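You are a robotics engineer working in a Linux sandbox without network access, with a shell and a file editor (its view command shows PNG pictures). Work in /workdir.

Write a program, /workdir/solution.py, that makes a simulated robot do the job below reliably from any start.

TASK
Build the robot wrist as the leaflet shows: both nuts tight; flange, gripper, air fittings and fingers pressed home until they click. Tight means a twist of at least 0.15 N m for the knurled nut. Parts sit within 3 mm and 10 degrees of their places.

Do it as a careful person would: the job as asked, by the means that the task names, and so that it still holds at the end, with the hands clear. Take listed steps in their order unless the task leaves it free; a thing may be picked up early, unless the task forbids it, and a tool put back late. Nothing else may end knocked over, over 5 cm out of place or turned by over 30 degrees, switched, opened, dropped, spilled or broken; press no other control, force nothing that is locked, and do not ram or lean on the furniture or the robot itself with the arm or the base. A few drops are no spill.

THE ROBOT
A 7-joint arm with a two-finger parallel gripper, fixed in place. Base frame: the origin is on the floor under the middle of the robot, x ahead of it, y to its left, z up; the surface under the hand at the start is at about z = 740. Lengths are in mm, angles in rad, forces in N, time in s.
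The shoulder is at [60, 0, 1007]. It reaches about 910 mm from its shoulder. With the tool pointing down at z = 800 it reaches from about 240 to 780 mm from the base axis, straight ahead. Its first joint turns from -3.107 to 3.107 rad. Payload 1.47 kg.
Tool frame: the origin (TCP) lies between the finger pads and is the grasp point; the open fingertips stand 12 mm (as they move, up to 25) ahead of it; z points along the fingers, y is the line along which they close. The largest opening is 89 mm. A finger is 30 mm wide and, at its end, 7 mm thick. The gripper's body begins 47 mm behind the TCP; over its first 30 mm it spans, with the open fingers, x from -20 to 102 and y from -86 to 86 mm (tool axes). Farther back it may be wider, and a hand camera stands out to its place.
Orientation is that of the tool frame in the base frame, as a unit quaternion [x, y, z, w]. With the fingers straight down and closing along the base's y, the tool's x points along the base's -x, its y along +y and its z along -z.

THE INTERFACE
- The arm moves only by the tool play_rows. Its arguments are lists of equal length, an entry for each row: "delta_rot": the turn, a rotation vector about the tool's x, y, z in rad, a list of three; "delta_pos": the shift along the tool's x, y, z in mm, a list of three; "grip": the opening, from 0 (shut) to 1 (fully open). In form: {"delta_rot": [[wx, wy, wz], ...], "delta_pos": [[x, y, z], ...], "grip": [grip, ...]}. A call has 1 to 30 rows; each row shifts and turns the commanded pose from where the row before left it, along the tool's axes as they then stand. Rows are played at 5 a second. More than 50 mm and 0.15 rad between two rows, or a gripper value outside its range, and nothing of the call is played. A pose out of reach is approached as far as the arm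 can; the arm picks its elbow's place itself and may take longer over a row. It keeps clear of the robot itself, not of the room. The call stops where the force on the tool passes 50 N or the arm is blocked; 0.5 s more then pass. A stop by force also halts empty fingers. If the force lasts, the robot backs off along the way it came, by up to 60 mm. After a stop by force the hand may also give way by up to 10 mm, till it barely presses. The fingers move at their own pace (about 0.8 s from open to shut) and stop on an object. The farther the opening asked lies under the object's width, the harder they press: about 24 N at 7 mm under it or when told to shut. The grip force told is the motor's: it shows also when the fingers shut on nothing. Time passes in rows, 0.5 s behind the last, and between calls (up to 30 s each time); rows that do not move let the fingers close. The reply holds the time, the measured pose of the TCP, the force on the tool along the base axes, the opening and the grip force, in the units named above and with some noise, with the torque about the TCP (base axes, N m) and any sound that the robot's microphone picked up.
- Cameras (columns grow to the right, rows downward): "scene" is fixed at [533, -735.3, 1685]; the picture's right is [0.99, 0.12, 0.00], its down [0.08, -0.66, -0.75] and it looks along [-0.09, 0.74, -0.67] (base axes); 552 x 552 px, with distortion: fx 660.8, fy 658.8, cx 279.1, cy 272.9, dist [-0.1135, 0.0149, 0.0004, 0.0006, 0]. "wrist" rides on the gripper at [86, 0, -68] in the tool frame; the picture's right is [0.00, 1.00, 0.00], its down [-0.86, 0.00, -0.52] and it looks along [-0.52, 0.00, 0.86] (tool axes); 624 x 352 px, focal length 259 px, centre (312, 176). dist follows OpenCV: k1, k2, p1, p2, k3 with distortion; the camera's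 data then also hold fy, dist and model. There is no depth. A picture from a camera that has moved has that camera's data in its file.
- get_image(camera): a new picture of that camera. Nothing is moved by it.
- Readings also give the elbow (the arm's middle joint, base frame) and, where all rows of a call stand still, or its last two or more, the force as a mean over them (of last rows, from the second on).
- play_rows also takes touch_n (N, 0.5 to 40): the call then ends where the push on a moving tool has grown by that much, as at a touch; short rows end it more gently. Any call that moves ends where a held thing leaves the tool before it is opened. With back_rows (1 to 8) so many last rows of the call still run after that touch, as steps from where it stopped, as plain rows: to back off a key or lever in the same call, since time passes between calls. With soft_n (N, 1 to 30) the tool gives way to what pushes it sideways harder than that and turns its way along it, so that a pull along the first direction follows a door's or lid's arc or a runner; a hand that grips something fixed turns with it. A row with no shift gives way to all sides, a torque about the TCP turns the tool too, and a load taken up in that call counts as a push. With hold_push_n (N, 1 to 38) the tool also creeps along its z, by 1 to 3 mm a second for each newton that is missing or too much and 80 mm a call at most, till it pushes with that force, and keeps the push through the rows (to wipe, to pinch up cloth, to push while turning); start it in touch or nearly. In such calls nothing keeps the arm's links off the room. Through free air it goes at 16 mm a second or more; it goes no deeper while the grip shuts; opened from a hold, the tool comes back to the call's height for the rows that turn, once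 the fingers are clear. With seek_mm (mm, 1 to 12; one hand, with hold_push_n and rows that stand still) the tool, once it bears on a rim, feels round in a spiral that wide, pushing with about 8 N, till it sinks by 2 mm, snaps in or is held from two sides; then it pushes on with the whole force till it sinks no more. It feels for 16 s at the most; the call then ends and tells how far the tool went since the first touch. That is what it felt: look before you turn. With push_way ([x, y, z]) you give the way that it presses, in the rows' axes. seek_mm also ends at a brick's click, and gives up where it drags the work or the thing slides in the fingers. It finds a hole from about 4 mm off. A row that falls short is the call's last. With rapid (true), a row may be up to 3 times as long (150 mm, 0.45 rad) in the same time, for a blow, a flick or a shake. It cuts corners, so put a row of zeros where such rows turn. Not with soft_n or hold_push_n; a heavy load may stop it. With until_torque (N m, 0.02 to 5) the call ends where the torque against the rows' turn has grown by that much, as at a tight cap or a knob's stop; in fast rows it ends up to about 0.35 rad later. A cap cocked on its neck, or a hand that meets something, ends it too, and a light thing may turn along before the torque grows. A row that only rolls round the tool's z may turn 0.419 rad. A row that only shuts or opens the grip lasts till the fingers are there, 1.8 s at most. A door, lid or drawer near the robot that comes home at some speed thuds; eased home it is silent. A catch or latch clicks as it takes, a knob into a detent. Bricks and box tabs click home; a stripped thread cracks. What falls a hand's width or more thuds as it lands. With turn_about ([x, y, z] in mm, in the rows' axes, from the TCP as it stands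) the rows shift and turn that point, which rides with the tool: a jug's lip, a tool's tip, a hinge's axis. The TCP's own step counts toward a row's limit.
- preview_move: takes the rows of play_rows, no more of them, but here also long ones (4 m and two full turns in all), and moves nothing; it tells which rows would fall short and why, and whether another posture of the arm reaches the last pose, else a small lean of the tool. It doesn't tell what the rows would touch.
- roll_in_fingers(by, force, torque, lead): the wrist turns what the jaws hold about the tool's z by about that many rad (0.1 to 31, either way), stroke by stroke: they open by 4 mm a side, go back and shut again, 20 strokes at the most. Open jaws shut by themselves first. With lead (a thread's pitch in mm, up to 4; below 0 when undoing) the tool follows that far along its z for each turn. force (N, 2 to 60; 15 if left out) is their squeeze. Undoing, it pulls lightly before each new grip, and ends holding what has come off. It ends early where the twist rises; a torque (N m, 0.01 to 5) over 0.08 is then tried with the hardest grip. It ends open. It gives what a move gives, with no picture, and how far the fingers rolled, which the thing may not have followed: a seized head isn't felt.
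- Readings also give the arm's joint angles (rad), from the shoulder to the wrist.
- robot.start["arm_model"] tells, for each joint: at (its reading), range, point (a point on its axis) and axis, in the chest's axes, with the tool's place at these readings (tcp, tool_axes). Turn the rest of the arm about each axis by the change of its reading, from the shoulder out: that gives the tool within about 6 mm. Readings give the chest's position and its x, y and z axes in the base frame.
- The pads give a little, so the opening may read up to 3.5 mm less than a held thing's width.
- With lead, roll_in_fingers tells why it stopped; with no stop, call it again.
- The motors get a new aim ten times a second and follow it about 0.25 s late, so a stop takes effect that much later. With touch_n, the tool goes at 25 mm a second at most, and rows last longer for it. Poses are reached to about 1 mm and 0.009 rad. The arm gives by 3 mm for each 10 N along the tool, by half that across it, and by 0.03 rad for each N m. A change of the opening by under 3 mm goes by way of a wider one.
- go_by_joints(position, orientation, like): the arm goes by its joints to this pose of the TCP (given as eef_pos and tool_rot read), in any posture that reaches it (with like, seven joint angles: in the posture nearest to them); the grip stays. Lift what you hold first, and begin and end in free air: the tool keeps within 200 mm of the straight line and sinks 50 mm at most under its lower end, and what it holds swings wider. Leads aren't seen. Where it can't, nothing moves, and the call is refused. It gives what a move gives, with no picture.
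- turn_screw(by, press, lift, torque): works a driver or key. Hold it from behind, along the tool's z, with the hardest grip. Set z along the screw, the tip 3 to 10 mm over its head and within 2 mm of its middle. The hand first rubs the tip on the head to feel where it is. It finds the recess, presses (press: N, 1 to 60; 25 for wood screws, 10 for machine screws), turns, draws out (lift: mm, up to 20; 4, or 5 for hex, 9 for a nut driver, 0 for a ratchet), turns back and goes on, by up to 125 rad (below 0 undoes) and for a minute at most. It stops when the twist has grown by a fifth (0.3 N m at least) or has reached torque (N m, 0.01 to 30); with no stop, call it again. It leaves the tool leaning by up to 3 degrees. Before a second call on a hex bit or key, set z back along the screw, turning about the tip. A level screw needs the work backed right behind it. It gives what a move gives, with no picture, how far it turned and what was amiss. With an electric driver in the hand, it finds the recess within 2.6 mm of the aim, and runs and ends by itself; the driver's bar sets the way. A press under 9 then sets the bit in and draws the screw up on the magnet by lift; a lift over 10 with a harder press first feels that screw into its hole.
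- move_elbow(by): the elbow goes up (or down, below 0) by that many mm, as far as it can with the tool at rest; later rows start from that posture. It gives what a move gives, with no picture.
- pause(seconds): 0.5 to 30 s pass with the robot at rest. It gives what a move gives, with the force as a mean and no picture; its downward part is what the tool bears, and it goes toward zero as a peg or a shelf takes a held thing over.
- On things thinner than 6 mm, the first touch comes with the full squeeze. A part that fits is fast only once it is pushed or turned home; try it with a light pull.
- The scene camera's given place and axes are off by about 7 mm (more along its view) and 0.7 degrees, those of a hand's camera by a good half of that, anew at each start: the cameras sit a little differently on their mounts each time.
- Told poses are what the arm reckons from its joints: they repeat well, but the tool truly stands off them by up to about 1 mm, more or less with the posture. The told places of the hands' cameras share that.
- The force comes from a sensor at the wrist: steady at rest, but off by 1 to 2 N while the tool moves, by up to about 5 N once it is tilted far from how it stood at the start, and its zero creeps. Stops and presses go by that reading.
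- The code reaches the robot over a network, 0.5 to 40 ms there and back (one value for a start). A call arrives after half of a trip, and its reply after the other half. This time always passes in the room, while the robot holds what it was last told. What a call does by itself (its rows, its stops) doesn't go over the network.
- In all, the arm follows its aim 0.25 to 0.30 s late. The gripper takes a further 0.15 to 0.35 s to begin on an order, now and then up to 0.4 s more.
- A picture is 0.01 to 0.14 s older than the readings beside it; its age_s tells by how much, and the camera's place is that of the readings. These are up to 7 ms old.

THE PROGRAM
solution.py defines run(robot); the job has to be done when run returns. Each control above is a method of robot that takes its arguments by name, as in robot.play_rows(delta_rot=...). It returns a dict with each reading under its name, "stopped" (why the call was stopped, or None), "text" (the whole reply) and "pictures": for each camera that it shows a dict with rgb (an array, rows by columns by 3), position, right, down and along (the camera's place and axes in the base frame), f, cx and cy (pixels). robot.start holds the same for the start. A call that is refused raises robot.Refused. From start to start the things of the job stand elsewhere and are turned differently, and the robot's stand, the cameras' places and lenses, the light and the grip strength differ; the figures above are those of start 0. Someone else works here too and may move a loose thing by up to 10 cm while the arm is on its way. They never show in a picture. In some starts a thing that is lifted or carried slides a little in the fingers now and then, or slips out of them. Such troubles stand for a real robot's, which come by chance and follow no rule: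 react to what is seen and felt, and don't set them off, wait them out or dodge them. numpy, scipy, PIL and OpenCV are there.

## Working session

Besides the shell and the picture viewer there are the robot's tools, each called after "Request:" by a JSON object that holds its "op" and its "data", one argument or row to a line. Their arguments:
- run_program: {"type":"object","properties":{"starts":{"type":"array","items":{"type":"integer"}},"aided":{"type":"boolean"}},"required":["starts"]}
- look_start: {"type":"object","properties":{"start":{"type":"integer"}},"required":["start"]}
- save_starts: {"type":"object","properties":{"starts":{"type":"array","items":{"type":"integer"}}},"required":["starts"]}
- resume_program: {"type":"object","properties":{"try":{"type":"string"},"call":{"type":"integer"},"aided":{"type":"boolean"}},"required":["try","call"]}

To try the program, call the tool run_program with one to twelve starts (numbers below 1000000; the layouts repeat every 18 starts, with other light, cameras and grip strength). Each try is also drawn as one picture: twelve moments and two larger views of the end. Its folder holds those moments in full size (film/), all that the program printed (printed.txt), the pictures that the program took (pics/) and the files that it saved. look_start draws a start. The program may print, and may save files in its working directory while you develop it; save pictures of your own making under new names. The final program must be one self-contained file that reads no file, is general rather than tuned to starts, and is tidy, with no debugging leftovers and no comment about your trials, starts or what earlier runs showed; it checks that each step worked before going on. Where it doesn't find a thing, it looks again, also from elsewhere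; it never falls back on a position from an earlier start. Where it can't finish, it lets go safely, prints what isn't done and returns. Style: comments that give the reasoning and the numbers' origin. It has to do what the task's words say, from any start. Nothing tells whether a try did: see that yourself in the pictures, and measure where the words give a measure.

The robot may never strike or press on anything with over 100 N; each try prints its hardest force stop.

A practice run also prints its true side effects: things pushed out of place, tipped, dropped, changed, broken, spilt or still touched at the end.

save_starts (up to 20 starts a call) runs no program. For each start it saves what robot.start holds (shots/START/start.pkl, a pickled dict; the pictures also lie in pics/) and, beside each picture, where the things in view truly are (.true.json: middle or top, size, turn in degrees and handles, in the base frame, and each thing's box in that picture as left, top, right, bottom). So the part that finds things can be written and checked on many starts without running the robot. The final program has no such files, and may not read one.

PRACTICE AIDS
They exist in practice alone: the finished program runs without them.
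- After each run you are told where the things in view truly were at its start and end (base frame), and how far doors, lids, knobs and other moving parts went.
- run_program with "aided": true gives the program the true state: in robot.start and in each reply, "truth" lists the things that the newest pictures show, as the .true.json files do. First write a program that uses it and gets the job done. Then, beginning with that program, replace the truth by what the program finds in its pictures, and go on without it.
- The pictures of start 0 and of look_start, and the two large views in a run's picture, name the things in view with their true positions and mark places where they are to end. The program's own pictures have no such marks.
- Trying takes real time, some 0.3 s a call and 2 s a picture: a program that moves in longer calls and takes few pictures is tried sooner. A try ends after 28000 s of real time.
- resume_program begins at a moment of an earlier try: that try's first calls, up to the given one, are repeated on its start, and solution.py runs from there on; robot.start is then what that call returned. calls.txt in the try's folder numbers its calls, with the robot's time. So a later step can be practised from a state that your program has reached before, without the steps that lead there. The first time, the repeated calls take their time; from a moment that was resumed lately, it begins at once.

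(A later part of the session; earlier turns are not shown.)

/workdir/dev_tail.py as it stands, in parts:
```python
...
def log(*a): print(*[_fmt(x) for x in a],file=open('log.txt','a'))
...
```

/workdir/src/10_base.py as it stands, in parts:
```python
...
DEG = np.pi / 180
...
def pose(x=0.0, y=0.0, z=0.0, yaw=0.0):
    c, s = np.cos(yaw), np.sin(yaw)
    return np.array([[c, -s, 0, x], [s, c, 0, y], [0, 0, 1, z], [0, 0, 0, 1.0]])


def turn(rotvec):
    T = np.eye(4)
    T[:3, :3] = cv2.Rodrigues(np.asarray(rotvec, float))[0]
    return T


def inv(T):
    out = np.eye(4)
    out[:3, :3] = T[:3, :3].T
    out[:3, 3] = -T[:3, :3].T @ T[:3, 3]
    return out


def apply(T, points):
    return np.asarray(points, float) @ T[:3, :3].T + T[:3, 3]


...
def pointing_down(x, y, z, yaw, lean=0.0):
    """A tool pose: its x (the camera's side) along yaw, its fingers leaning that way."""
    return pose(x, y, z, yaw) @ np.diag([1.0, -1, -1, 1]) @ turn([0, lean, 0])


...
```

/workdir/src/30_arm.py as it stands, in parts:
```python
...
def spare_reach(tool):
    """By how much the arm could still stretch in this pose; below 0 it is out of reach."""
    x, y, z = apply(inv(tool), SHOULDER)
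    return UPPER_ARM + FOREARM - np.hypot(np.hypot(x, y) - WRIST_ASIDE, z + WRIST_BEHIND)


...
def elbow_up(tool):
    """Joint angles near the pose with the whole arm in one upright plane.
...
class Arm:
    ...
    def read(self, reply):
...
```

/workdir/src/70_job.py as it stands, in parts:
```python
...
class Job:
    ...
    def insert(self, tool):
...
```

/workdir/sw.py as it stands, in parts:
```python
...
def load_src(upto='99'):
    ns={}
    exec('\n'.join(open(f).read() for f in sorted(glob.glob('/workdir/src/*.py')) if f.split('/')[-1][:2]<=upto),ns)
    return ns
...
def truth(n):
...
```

View /workdir/tmp/b.png

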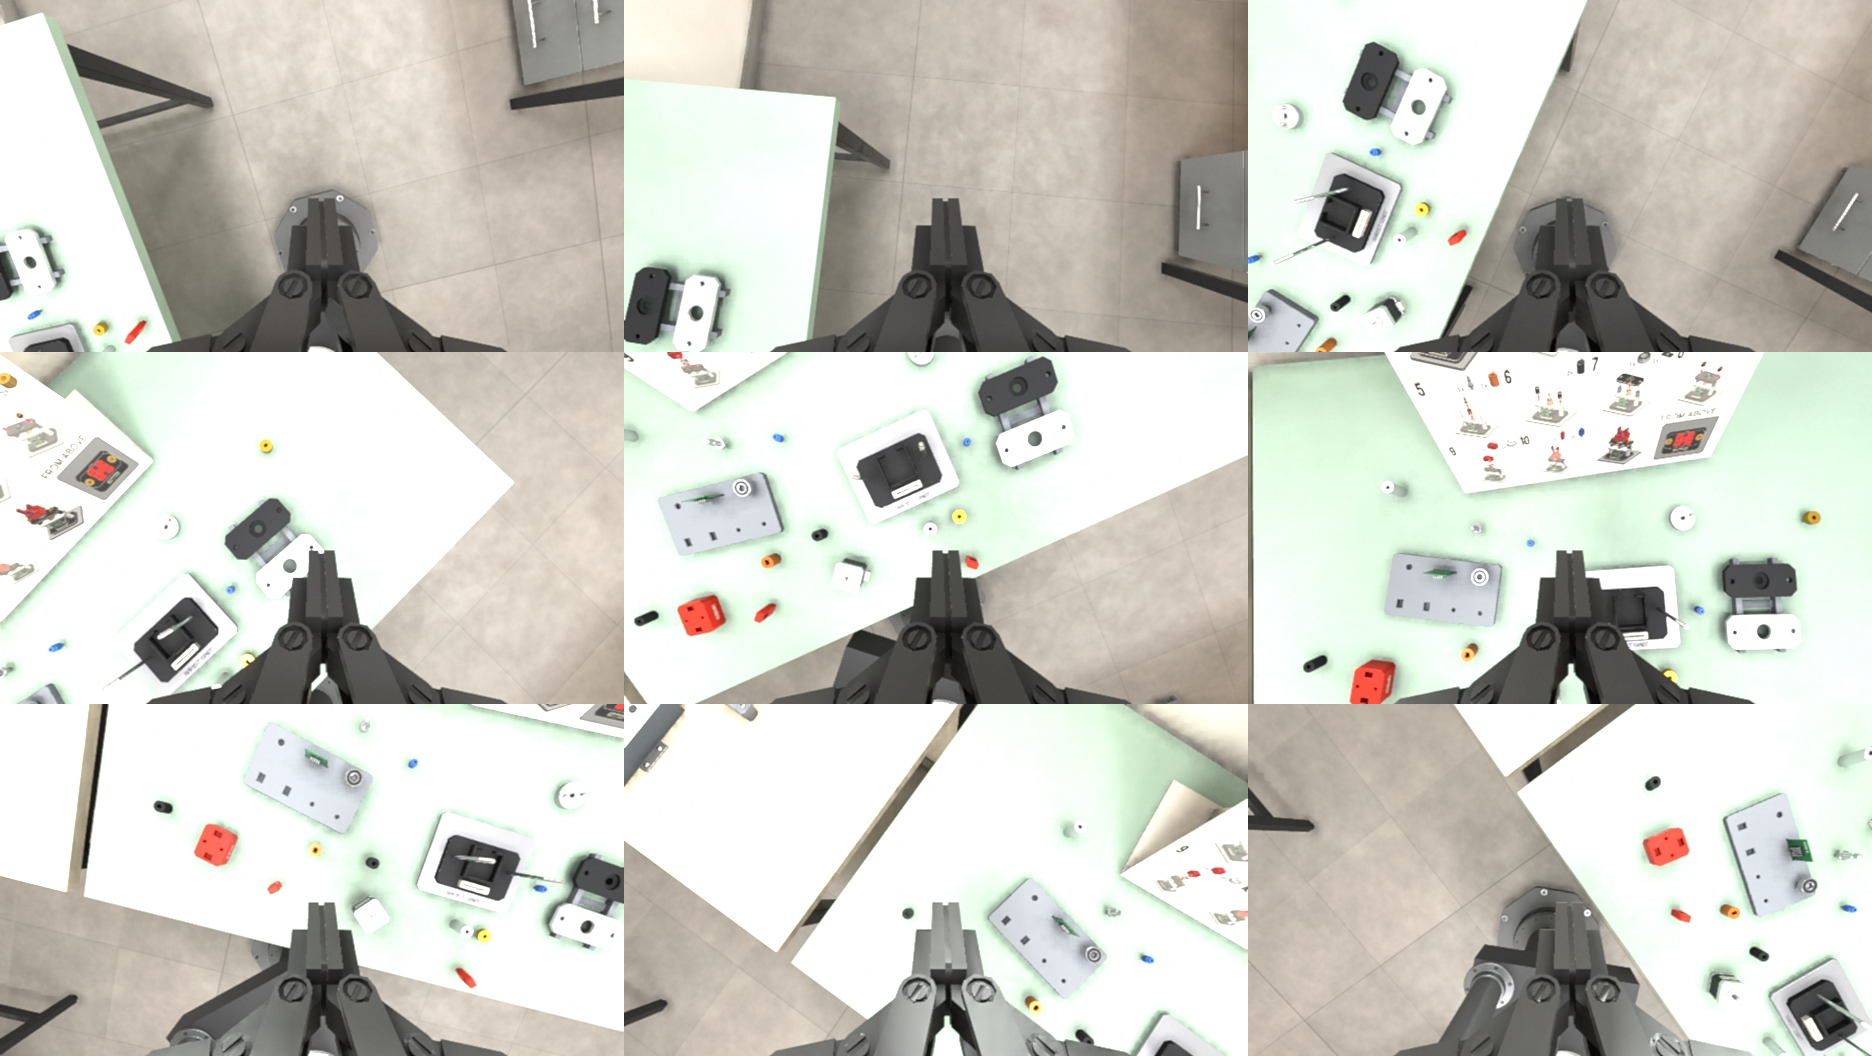

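```bash
cd /workdir && cat > tmp/sc.py <<'EOF'
import sys; sys.path.insert(0,'.')
from sw import *
ns=load_src('50'); globals().update(ns)
np.set_printoptions(precision=0,suppress=True,linewidth=200)
ims=[]
for n in list(range(36))+[52,70]:
    s=pickle.load(open(f'shots/{n}/start.pkl','rb')); p=s['pictures']['scene']
    if n==0: print({k:v for k,v in p.items() if k!='rgb'})
    rgb=cv2.GaussianBlur(np.float32(p['rgb']),(0,0),1); r,g,b=cv2.split(np.log(rgb+12))
    green=((g-(r+b)/2>0.06)&(g>4.0)&(g>r)&(g>b)).astype(np.uint8)
    green=cv2.morphologyEx(green,cv2.MORPH_OPEN,np.ones((7,7)))
    c,l,st,_=cv2.connectedComponentsWithStats(green); big=np.isin(l,[i for i in range(1,c) if st[i,4]>0.1*st[1:,4].max()])
    hull=cv2.convexHull(cv2.findNonZero(big.astype(np.uint8))).astype(np.float32)
    K=np.array([[p['f'],0,p['cx']],[0,p.get('fy',p['f']),p['cy']],[0,0,1]])
    xy=cv2.undistortPoints(hull,K,np.array(p.get('dist',[0]*5),float))[:,0]
    rays=np.c_[xy,np.ones(len(xy))]@np.array([p['right'],p['down'],p['along']]); eye=np.array(p['position'])
    P=(eye+rays*(740-eye[2])/rays[:,2:])[:,:2]
    T=truth(n%18); d=[cv2.pointPolygonTest(P.astype(np.float32),tuple(map(float,t['centre'][:2])),True) for t in T]
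    az=[np.degrees(np.arctan2(t['centre'][1],t['centre'][0]-60)) for t in T]
    rect=cv2.minAreaRect(P.astype(np.float32))
    print(n,'green',np.median(rgb[big],0),'min inside %.0f'%min(d),'az %.0f..%.0f'%(min(az),max(az)),'rect',np.array([*rect[0],*rect[1],rect[2]]),'start az %.0f'%np.degrees(np.arctan2(s['eef_pos'][1],s['eef_pos'][0]-60)))
    im=p['rgb'][:,:,::-1].copy(); cv2.polylines(im,[hull.astype(np.int32)],1,(0,0,255),2)
    if n<18: ims.append(cv2.resize(im,(300,300),interpolation=cv2.INTER_AREA))
cv2.imwrite('tmp/a.png',np.vstack([np.hstack(ims[i:i+6]) for i in (0,6,12)]))
EOF
python3 tmp/sc.py
```

```text
{'position': array([ 533., -735., 1685.]), 'right': array([1., 0., 0.]), 'down': array([ 0., -1., -1.]), 'along': array([-0.,  1., -1.]), 'f': 660.8, 'cx': 279.1, 'cy': 272.9, 'fy': 658.8, 'dist': array([-0.,  0.,  0.,  0.,  0.]), 'model': 'radial', 'age_s': 0.091}
0 green [129. 146. 125.] min inside 60 az -9..80 rect [ 538.  362.  727. 1208.   46.] start az 26
1 green [139. 155. 135.] min inside 61 az -15..82 rect [ 563.  334.  711. 1211.   45.] start az 1
2 green [147. 165. 146.] min inside 44 az 6..84 rect [ 542.  365.  711. 1122.   45.] start az 2
3 green [120. 139. 125.] min inside 20 az -4..74 rect [ 682.  381.  714. 1210.   45.] start az 48
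4 green [117. 131. 118.] min inside 46 az 6..88 rect [ 513.  503.  712. 1197.   46.] start az 54
5 green [118. 141. 127.] min inside 54 az 5..86 rect [ 530.  382.  707. 1203.   45.] start az 8
6 green [125. 139. 121.] min inside 34 az 13..77 rect [ 544.  505.  707. 1208.   45.] start az 45
7 green [162. 175. 152.] min inside 81 az 17..83 rect [ 508.  520.  705. 1205.   45.] start az 88
8 green [133. 150. 132.] min inside 72 az 5..71 rect [ 556.  404.  700. 1203.   47.] start az 35
9 green [154. 171. 149.] min inside 114 az 4..85 rect [ 564.  306.  716. 1224.   45.] start az 7
10 green [129. 146. 128.] min inside 61 az -9..77 rect [ 647.  323.  710. 1207.   45.] start az -11
11 green [116. 131. 118.] min inside 74 az -7..88 rect [ 561.  329.  698. 1199.   45.] start az -19
12 green [134. 147. 125.] min inside 73 az -3..93 rect [ 546.  417.  715. 1223.   45.] start az 37
13 green [167. 192. 183.] min inside 63 az -5..88 rect [ 560.  350.  704. 1200.   46.] start az -4
14 green [154. 176. 158.] min inside 37 az -57..58 rect [ 586.  -61.  713. 1219.    0.] start az -14
15 green [152. 170. 151.] min inside 57 az -5..63 rect [ 521.  369.  715. 1218.   45.] start az 56
16 green [144. 159. 136.] min inside 60 az 2..72 rect [ 684.  422.  719. 1221.   46.] start az 72
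17 green [148. 175. 156.] min inside 45 az 2..94 rect [ 490.  408.  718. 1221.   45.] start az 5
18 green [115. 136. 126.] min inside 54 az -9..80 rect [ 518.  377.  704. 1193.   46.] start az 12
19 green [136. 151. 130.] min inside 38 az -15..82 rect [ 593.  336.  713. 1208.   45.] start az -17
20 green [114. 129. 121.] min inside 33 az 6..84 rect [ 571.  357.  716. 1211.   45.] start az 25
21 green [150. 163. 146.] min inside 33 az -4..74 rect [ 691.  353.  712. 1246.   45.] start az 11
22 green [135. 147. 127.] min inside 34 az 6..88 rect [ 542.  481.  705. 1209.   45.] start az 31
23 green [141. 166. 156.] min inside 53 az 5..86 rect [ 550.  367.  717. 1224.   46.] start az 1
24 green [144. 158. 133.] min inside 36 az 13..77 rect [ 523.  522.  707. 1196.   46.] start az 41
25 green [122. 143. 134.] min inside 68 az 17..83 rect [ 528.  516.  704. 1197.   45.] start az 88
26 green [110. 133. 121.] min inside 75 az 5..71 rect [ 568.  399.  711. 1215.   45.] start az 36
27 green [135. 158. 148.] min inside 106 az 4..85 rect [ 567.  314.  702. 1203.   45.] start az 76
28 green [152. 159. 138.] min inside 33 az -9..77 rect [ 666.  336.  704. 1180.   46.] start az 49
29 green [147. 166. 151.] min inside 70 az -7..88 rect [ 561.  337.  708. 1202.   45.] start az 57
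30 green [123. 143. 131.] min inside 59 az -3..93 rect [ 532.  446.  710. 1210.   45.] start az 39
31 green [133. 134. 110.] min inside 63 az -5..88 rect [ 572.  330.  697. 1208.   46.] start az -23
32 green [163. 183. 161.] min inside 57 az -57..58 rect [ 556.  -72.  694. 1192.    0.] start az -34
33 green [134. 150. 131.] min inside 37 az -5..63 rect [ 542.  374.  714. 1212.   45.] start az 5
34 green [157. 174. 150.] min inside 55 az 2..72 rect [ 668.  438.  706. 1211.   45.] start az 51
35 green [140. 154. 135.] min inside 35 az 2..94 rect [ 499.  411.  714. 1212.   45.] start az -6
52 green [137. 144. 119.] min inside 43 az 2..72 rect [ 684.  435.  700. 1199.   45.] start az -13
70 green [153. 164. 137.] min inside 44 az 2..72 rect [ 691.  439.  717. 1183.   45.] start az 23
```

View /workdir/tmp/a.png

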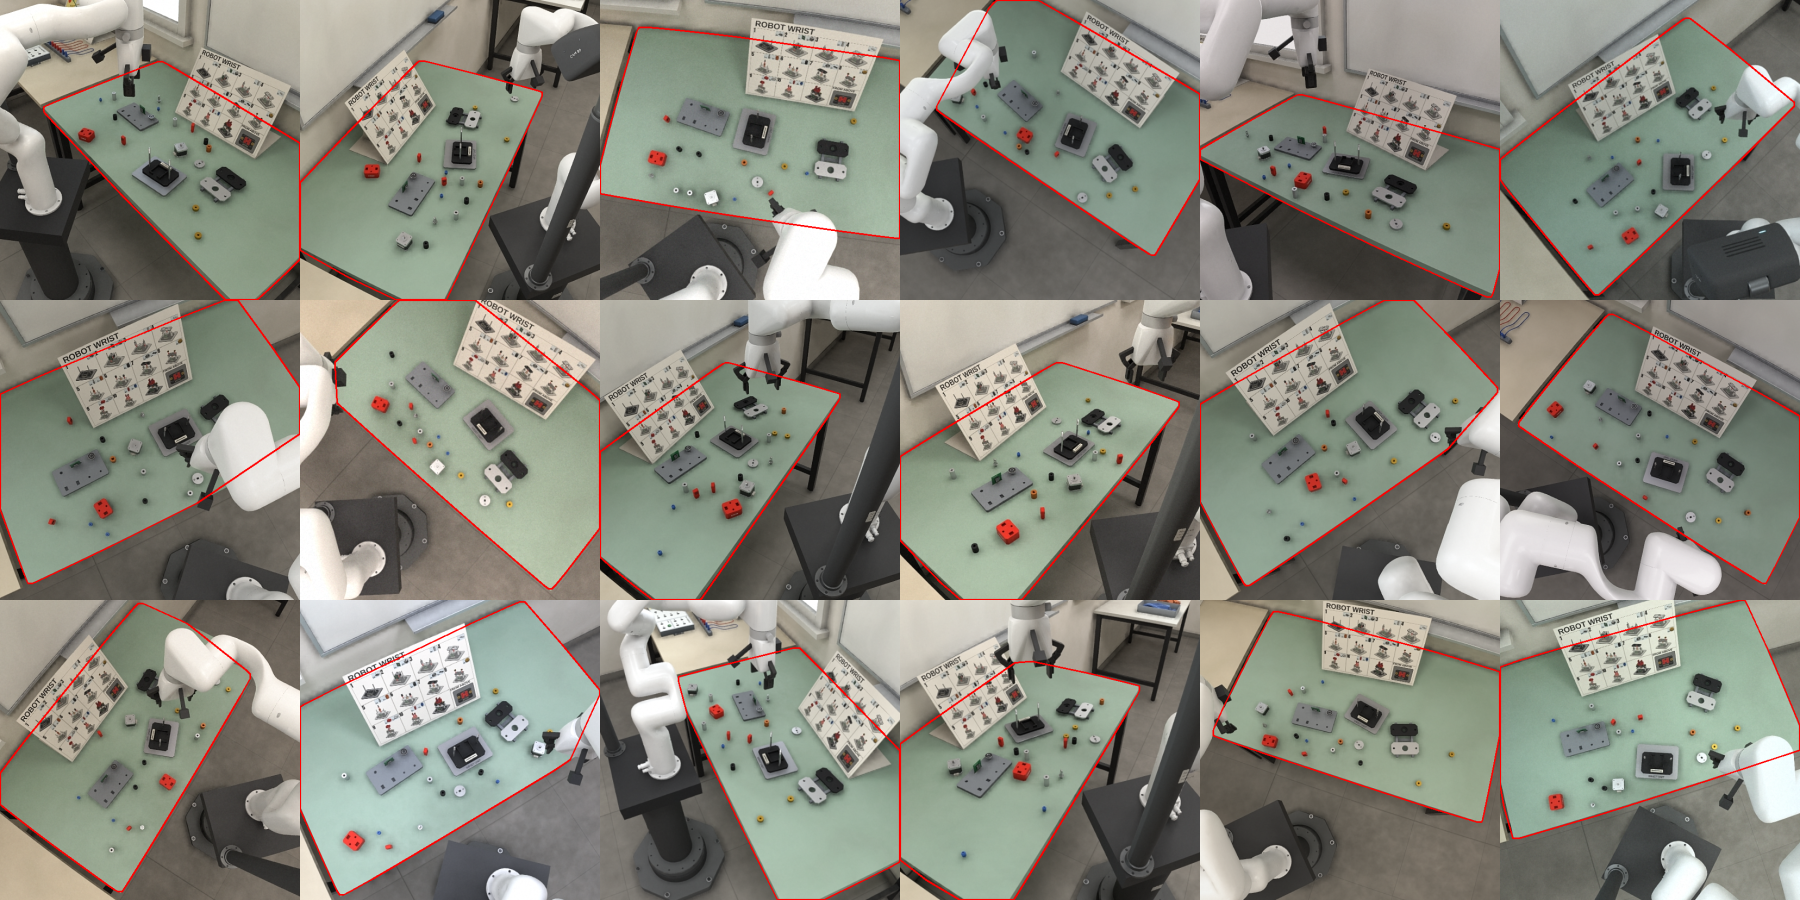

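```bash
cd /workdir && cat > tmp/fk.py <<'EOF'
import sys; sys.path.insert(0,'.')
from sw import *
ns=load_src('60'); globals().update(ns)
np.set_printoptions(precision=1,suppress=True,linewidth=200)
s=pickle.load(open('shots/0/start.pkl','rb')); M=s['arm_model']; print({k:(v if k!='joints' else v[0]) for k,v in M.items()})
def fk(q):
    T=np.eye(4)
    for j,a in zip(M['joints'],q):
        p=np.array(j['point']); T=T@pose(*p)@turn(np.array(j['axis'])*(a-j['at']))@pose(*-p)
    X=np.eye(4); X[:3,:3]=np.array(M['tool_axes']).T; X[:3,3]=M['tcp']
    return pose(0,0,1007)@T@X
for (r0,l0),(r1,l1),z in [((250,0),(600,0),900),((300,0),(680,0),900),((400,0),(650,0),950),((450,0),(700,30),900),((250,0),(700,30),960),((400,31),(700,42),970)]:
    a,b=[np.array(elbow_up(pointing_down(60+r,0,z,0,l*DEG))) for r,l in ((r0,l0),(r1,l1))]
    print(r0,r1,z,np.array([fk(a+(b-a)*k)[2,3]-z for k in np.linspace(0,1,7)]))
for n in range(18):
    T=truth(n); g=lambda k:[t for t in T if t['name']==k]
    f=g('wrist frame')[0]; P=pose(*f['centre'][:2],740,f['yaw']*DEG)
    b=g('driver board')[0]; B=pose(*b['centre'][:2],740,b['yaw']*DEG)
    print(n,'rods',[round(np.hypot(*(apply(P,[s*46,0,0])[:2]-[60,0]))) for s in (1,-1)],'spare',[round(spare_reach(pointing_down(*apply(P,[s*46,0,150]),0))) for s in (1,-1)],'bearing in board',apply(inv(B),g('ball bearing')[0]['centre'])[:2])
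EOF
python3 tmp/fk.py; grep -h "go_by_joints" -A1 runs/009_start0/calls.txt | head -8; grep -E "touch|seek|in hand|landing|roll " runs/0{09,12,13,14,15}_start0/printed.txt -h | cut -c1-220 | head -70
```

```text
{'at': [1.1383, -0.52849, -0.46862, 1.98758, -0.23195, 1.63241, -2.43002], 'range': [[-3.05433, 3.05433], [-2.02458, 2.05949], [-3.05433, 3.05433], [-0.05236, 3.15905], [-3.05433, 3.05433], [-1.65806, 3.10669], [-3.05433, 3.05433]], 'point': [[60.0, 0.0, 0.0], [60.0, 0.0, 0.0], [-1.9, -134.2, 253.0], [36.6, -107.4, 276.6], [303.4, 99.5, 373.1], [303.4, 99.5, 373.1], [361.1, 149.0, 276.2]], 'axis': [[0.0, 0.0, 1.0], [-0.908, 0.4191, 0.0], [-0.2113, -0.4579, 0.8635], [-0.6466, 0.728, 0.2278], [0.7558, 0.6519, 0.0619], [-0.653, 0.7573, -0.0018], [0.0014, -0.0011, -1.0]], 'slides': [False, False, False, False, False, False, False], 'tcp': [361.3, 148.8, 126.4], 'tool_axes': [[-1.0, 0.0, -0.0014], [0.0, 1.0, -0.0011], [0.0014, -0.0011, -1.0]]}
2 7.9 s go_by_joints
3 9.6 s play_rows
--
6 13.9 s go_by_joints
7 15.7 s play_rows
--
10 20.0 s go_by_joints
11 21.7 s play_rows
   landing 3.19 58.56 12.93
   in hand [ 0.06  0.09 -0.01] 0.85 42.20
   touch True [ 0.15  0.15 -0.18] [ 0.2  0.3 -2.8] None
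   landing 9.76 61.01 3.25
   in hand [ 0.07 -0.07  0.01] 0.76 1.50
   touch True [0.09 0.95 7.48] [-0.5  0.3 -0.3] None
   seek [-0.11  1.15  0.38] [-3.22  0.59  6.39] {'stopped': 'stopped in row 5: it sank and bears again, or is held from two sides; the commanded pose is now the measured one', 'the tool went since the first touch': [-0.3
   landing 6.22 63.18 5.84
   in hand [-0.07 -0.03  0.  ] 0.77 17.90
   touch True [-0.77  0.6   0.25] [-0.3  0.7  0.5] None
   landing 5.96 56.18 6.05
   in hand [ 0.91 -0.02  0.02] 0.75 17.50
   touch True [-0.11 -0.29 93.3 ] [ 0.   0.3 -0.2] None
   seek [-0.91  0.31 13.5 ] [-0.23  2.12  0.18] {}
   touch True [-0.71  0.51  1.1 ] [-0.8  1.2  0.1] None
   landing 24.01 58.56 0.69
   in hand [-0.36  0.2  -0.08] 0.72 52.10
   touch True [0.01 0.09 0.02] [ 0.1 -0.3  0.7] None
   landing 6.09 -69.41 6.08
   in hand [-1.03  0.13  0.  ] 0.58 20.10
   touch True [0.09 0.03 8.29] [-0.3  0.1 -0.8] None
   seek [-1.01  0.93 -0.91] [ 0.32 -1.09  7.23] {'the tool went since the first touch': [-1.4, 0.7, -0.8]}
   landing 2.28 58.48 19.29
   landing 5.22 -13.03 6.69
   in hand [-0.94  0.09 -0.01] 0.31 9.50
   touch True [-0.04  0.58 -0.81] [0.1 0.4 0.5] None
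   landing 5.75 7.67 5.97
   in hand [-0.43  0.17  0.01] 0.60 17.50
   touch True [ 0.4   0.45 47.41] [ 0.   0.2 -0.4] None
   seek [-1.3   0.05  0.11] [-1.    0.06  3.32] {'stopped': 'stopped in row 5: it sank and bears again, or is held from two sides; the commanded pose is now the measured one', 'the tool went since the first touch': [-1.8
   landing 5.75 -1.29 5.96
   in hand [-1.11  0.11  0.01] 0.66 17.90
   touch True [0.48 0.41 0.74] [-0.2 -0.1  0.4] None
   landing 2.57 58.45 16.71
   in hand [0.18 0.02 0.06] 0.78 52.10
   touch True [0.33 0.51 0.42] [0.1 0.  0.3] None
   landing 4.68 -28.80 7.69
   in hand [-0.72  0.15 -0.02] 0.67 25.50
   touch True [ 0.49  0.07 11.05] [-0.1  0.   0.4] None
   seek [-0.11  0.07  1.35] [-1.61 -0.77  5.33] {'stopped': 'stopped in row 5: it sank and bears again, or is held from two sides; the commanded pose is now the measured one', 'the tool went since the first touch': [-0.9
   landing 8.56 -4.42 3.68
   in hand [-0.65  0.19 -0.02] 0.68 22.00
   touch True [-0.52  0.4   6.  ] [ 0.1 -0.2  0.9] [0.02, 0.01, 0.01] {'stopped': "stopped in row 6: the force on the tool changed by as much as was asked; the commanded pose now lies on the row's line, as far along as t
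   roll 439.70 [-0.42  0.2   3.5 ] 31.80 [ 0.23  0.04 -0.22] 32.70 [-0.01, 0.02, 0.0] {'fingers rolled': 12.601, 'strokes': 6}
   roll 489.60 [-0.42  0.2   1.7 ] 29.91 [ 0.11  0.57 -0.26] 32.70 [-0.02, 0.0, 0.01] {'fingers rolled': 12.601, 'strokes': 6}
   roll 539.00 [-1.02 -0.1   0.3 ] 27.77 [-0.08  0.23 -0.25] 32.70 [-0.03, -0.01, -0.01] {'fingers rolled': 12.601, 'strokes': 6}
   roll 551.30 [-1.02  0.    0.3 ] 18.42 [ 0.23  0.15 -0.24] 32.70 [-0.02, 0.03, 0.0] {'stopped': 'the twist at the wrist rose to the torque asked for', 'fingers rolled': 0.017, 'strokes': 2}
   landing 9.39 -1.51 3.26
   in hand [-0.99  0.4  -0.02] 0.68 21.70
   touch True [0.39 0.61 0.36] [0.3 0.  0.6] [-0.05, 0.06, 0.0] []
   roll 639.50 [0.19 0.41 4.26] 32.70 {'fingers rolled': 18.326, 'strokes': 7}
   roll 700.30 [-0.01  0.41  1.86] 32.70 {'fingers rolled': 15.708, 'strokes': 6}
   roll 750.70 [-0.81  0.21  0.96] 33.40 {'stopped': 'the twist at the wrist rose to the torque asked for', 'fingers rolled': 7.662, 'strokes': 5}
   landing 3.94 42.82 9.59
   in hand [ 0.25 -0.1  -0.  ] 0.73 39.10
   touch True [0.02 0.43 6.68] [-0.5 -0.1  0.9] [0.01, 0.01, 0.0] []
   seek [ 0.32  0.43 -8.82] [-1.97  0.02 13.25] {'stopped': 'stopped in row 5: it sank and bears again, or is held from two sides; the commanded pose is now the measured one', 'the tool went since the first touch': [0.0,
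   landing 3.46 57.83 11.67
   in hand [ 0.69 -0.11  0.04] 0.23 46.00
   touch [ 0.15  1.18 11.41] [-0.8 -0.2 -0.1] [0.07, 0.06, 0.0] 46.00 {'stopped': 'stopped in row 3: the force on the tool '}
   seek [-0.05  0.58  6.41] [-2.45  0.33  5.16] [-0.01, -0.03, 0.01] 46.00 {'stopped': 'stopped in row 5: it sank and bears agai', 'the tool went since the first touch': '[-0.6, -0.3, -4.8]', 'heard': 'snap'}
   landing 8.96 -12.28 3.47
   in hand [-0.47  0.08 -0.01] 0.37 11.80
   touch [ 0.09  0.47 -0.55] [-0.3 -0.1  0.5] [0.0, -0.03, 0.0] 11.80 {'stopped': 'stopped in row 5: the force on the tool ', 'heard': 'snap'}
   landing 8.92 -15.56 3.49
   in hand [-0.3  -0.12 -0.  ] 0.53 12.20
   touch [ 0.13  0.67 -0.72] [ 0.1 -0.1  1.1] [0.06, -0.01, 0.0] 12.20 {'stopped': 'stopped in row 5: the force on the tool ', 'heard': 'snap'}
   landing 14.25 60.14 1.87
   in hand [ 0.42 -0.32  0.02] 0.71 17.90
   touch [0.08 0.9  7.33] [-0.2 -0.2 -0.2] [0.02, -0.04, 0.0] 17.90 {'stopped': 'stopped in row 4: the force on the tool ', 'heard': 'pop, pop'}Traceback (most recent call last):
  File "/workdir/tmp/fk.py", line 14, in <module>
    print(r0,r1,z,np.array([fk(a+(b-a)*k)[2,3]-z for k in np.linspace(0,1,7)]))
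                            ~~^^^^^^^^^^^
  File "/workdir/tmp/fk.py", line 8, in fk
    for j,a in zip(M['joints'],q):
                   ~^^^^^^^^^^
KeyError: 'joints'
```

```bash
cd /workdir && python3 - <<'EOF'
s=open('tmp/fk.py').read()
s=s.replace("; print({k:(v if k!='joints' else v[0]) for k,v in M.items()})","").replace("for j,a in zip(M['joints'],q):","for at,p,ax,a in zip(M['at'],M['point'],M['axis'],q):").replace("p=np.array(j['point']);","p=np.array(p);").replace("j['axis']","ax").replace("j['at']","at")
open('tmp/fk.py','w').write(s)
EOF
python3 tmp/fk.py
```

```text
250 600 900 [ 0.2 30.4 48.9 55.  48.5 29.9  0.1]
300 680 900 [ 0.1 34.7 54.8 60.3 52.  31.2  0. ]
400 650 950 [ 0.1 14.7 23.1 25.5 22.2 13.5  0. ]
450 700 900 [0.1 1.  1.5 1.7 1.5 1.  0. ]
250 700 960 [ 0.1 27.2 44.1 49.9 44.2 27.3  0. ]
400 700 970 [ 0.1 18.8 30.1 33.8 29.8 18.4  0. ]
0 rods [391, 439] spare [308, 263] bearing in board [62.2  4.2]
1 rods [498, 439] spare [208, 263] bearing in board [61.4  4.3]
2 rods [606, 514] spare [104, 192] bearing in board [62.7  3.5]
3 rods [599, 672] spare [110, 39] bearing in board [62.5  3.8]
4 rods [613, 590] spare [96, 119] bearing in board [61.5  3.5]
5 rods [419, 347] spare [282, 349] bearing in board [62.2  3.9]
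6 rods [609, 600] spare [100, 109] bearing in board [62.4  3.5]
7 rods [655, 670] spare [55, 41] bearing in board [62.1  3.3]
8 rods [606, 514] spare [103, 192] bearing in board [62.1  3.8]
9 rods [502, 476] spare [203, 228] bearing in board [62.1  3.8]
10 rods [626, 547] spare [84, 160] bearing in board [61.7  3.8]
11 rods [421, 478] spare [280, 226] bearing in board [62.3  3.2]
12 rods [471, 513] spare [233, 193] bearing in board [61.5  3.2]
13 rods [494, 470] spare [211, 234] bearing in board [61.4  4.6]
14 rods [434, 410] spare [268, 290] bearing in board [62.8  4.5]
15 rods [578, 543] spare [131, 164] bearing in board [61.5  3.5]
16 rods [707, 708] spare [5, 4] bearing in board [61.9  3.5]
17 rods [356, 381] spare [340, 318] bearing in board [62.1  3.6]
```

```bash
cd /workdir && ls runs/009_start0/pics | grep png | tr '\n' ' '; python3 - <<'EOF'
import cv2,glob,numpy as np
f=sorted(glob.glob('runs/009_start0/pics/*_wrist.png'))
g=sorted(glob.glob('runs/012_start0/pics/*_wrist.png'))
print(len(f),len(g))
im=[cv2.imread(x) for x in [f[7],f[13],f[19],f[22],g[-7],g[-1]]]
cv2.imwrite('tmp/b.png',np.vstack([np.hstack(im[i:i+3]) for i in (0,3)]))
EOF
```

```text
000_scene.png 000_wrist.png 005_wrist.png 010_wrist.png 015_wrist.png 020_wrist.png 025_wrist.png 034_wrist.png 041_wrist.png 047_wrist.png 055_wrist.png 064_wrist.png 069_wrist.png 078_wrist.png 085_wrist.png 090_wrist.png 099_wrist.png 108_wrist.png 113_wrist.png 121_wrist.png 128_wrist.png 133_wrist.png 141_wrist.png 150_wrist.png 154_wrist.png 24 16
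```

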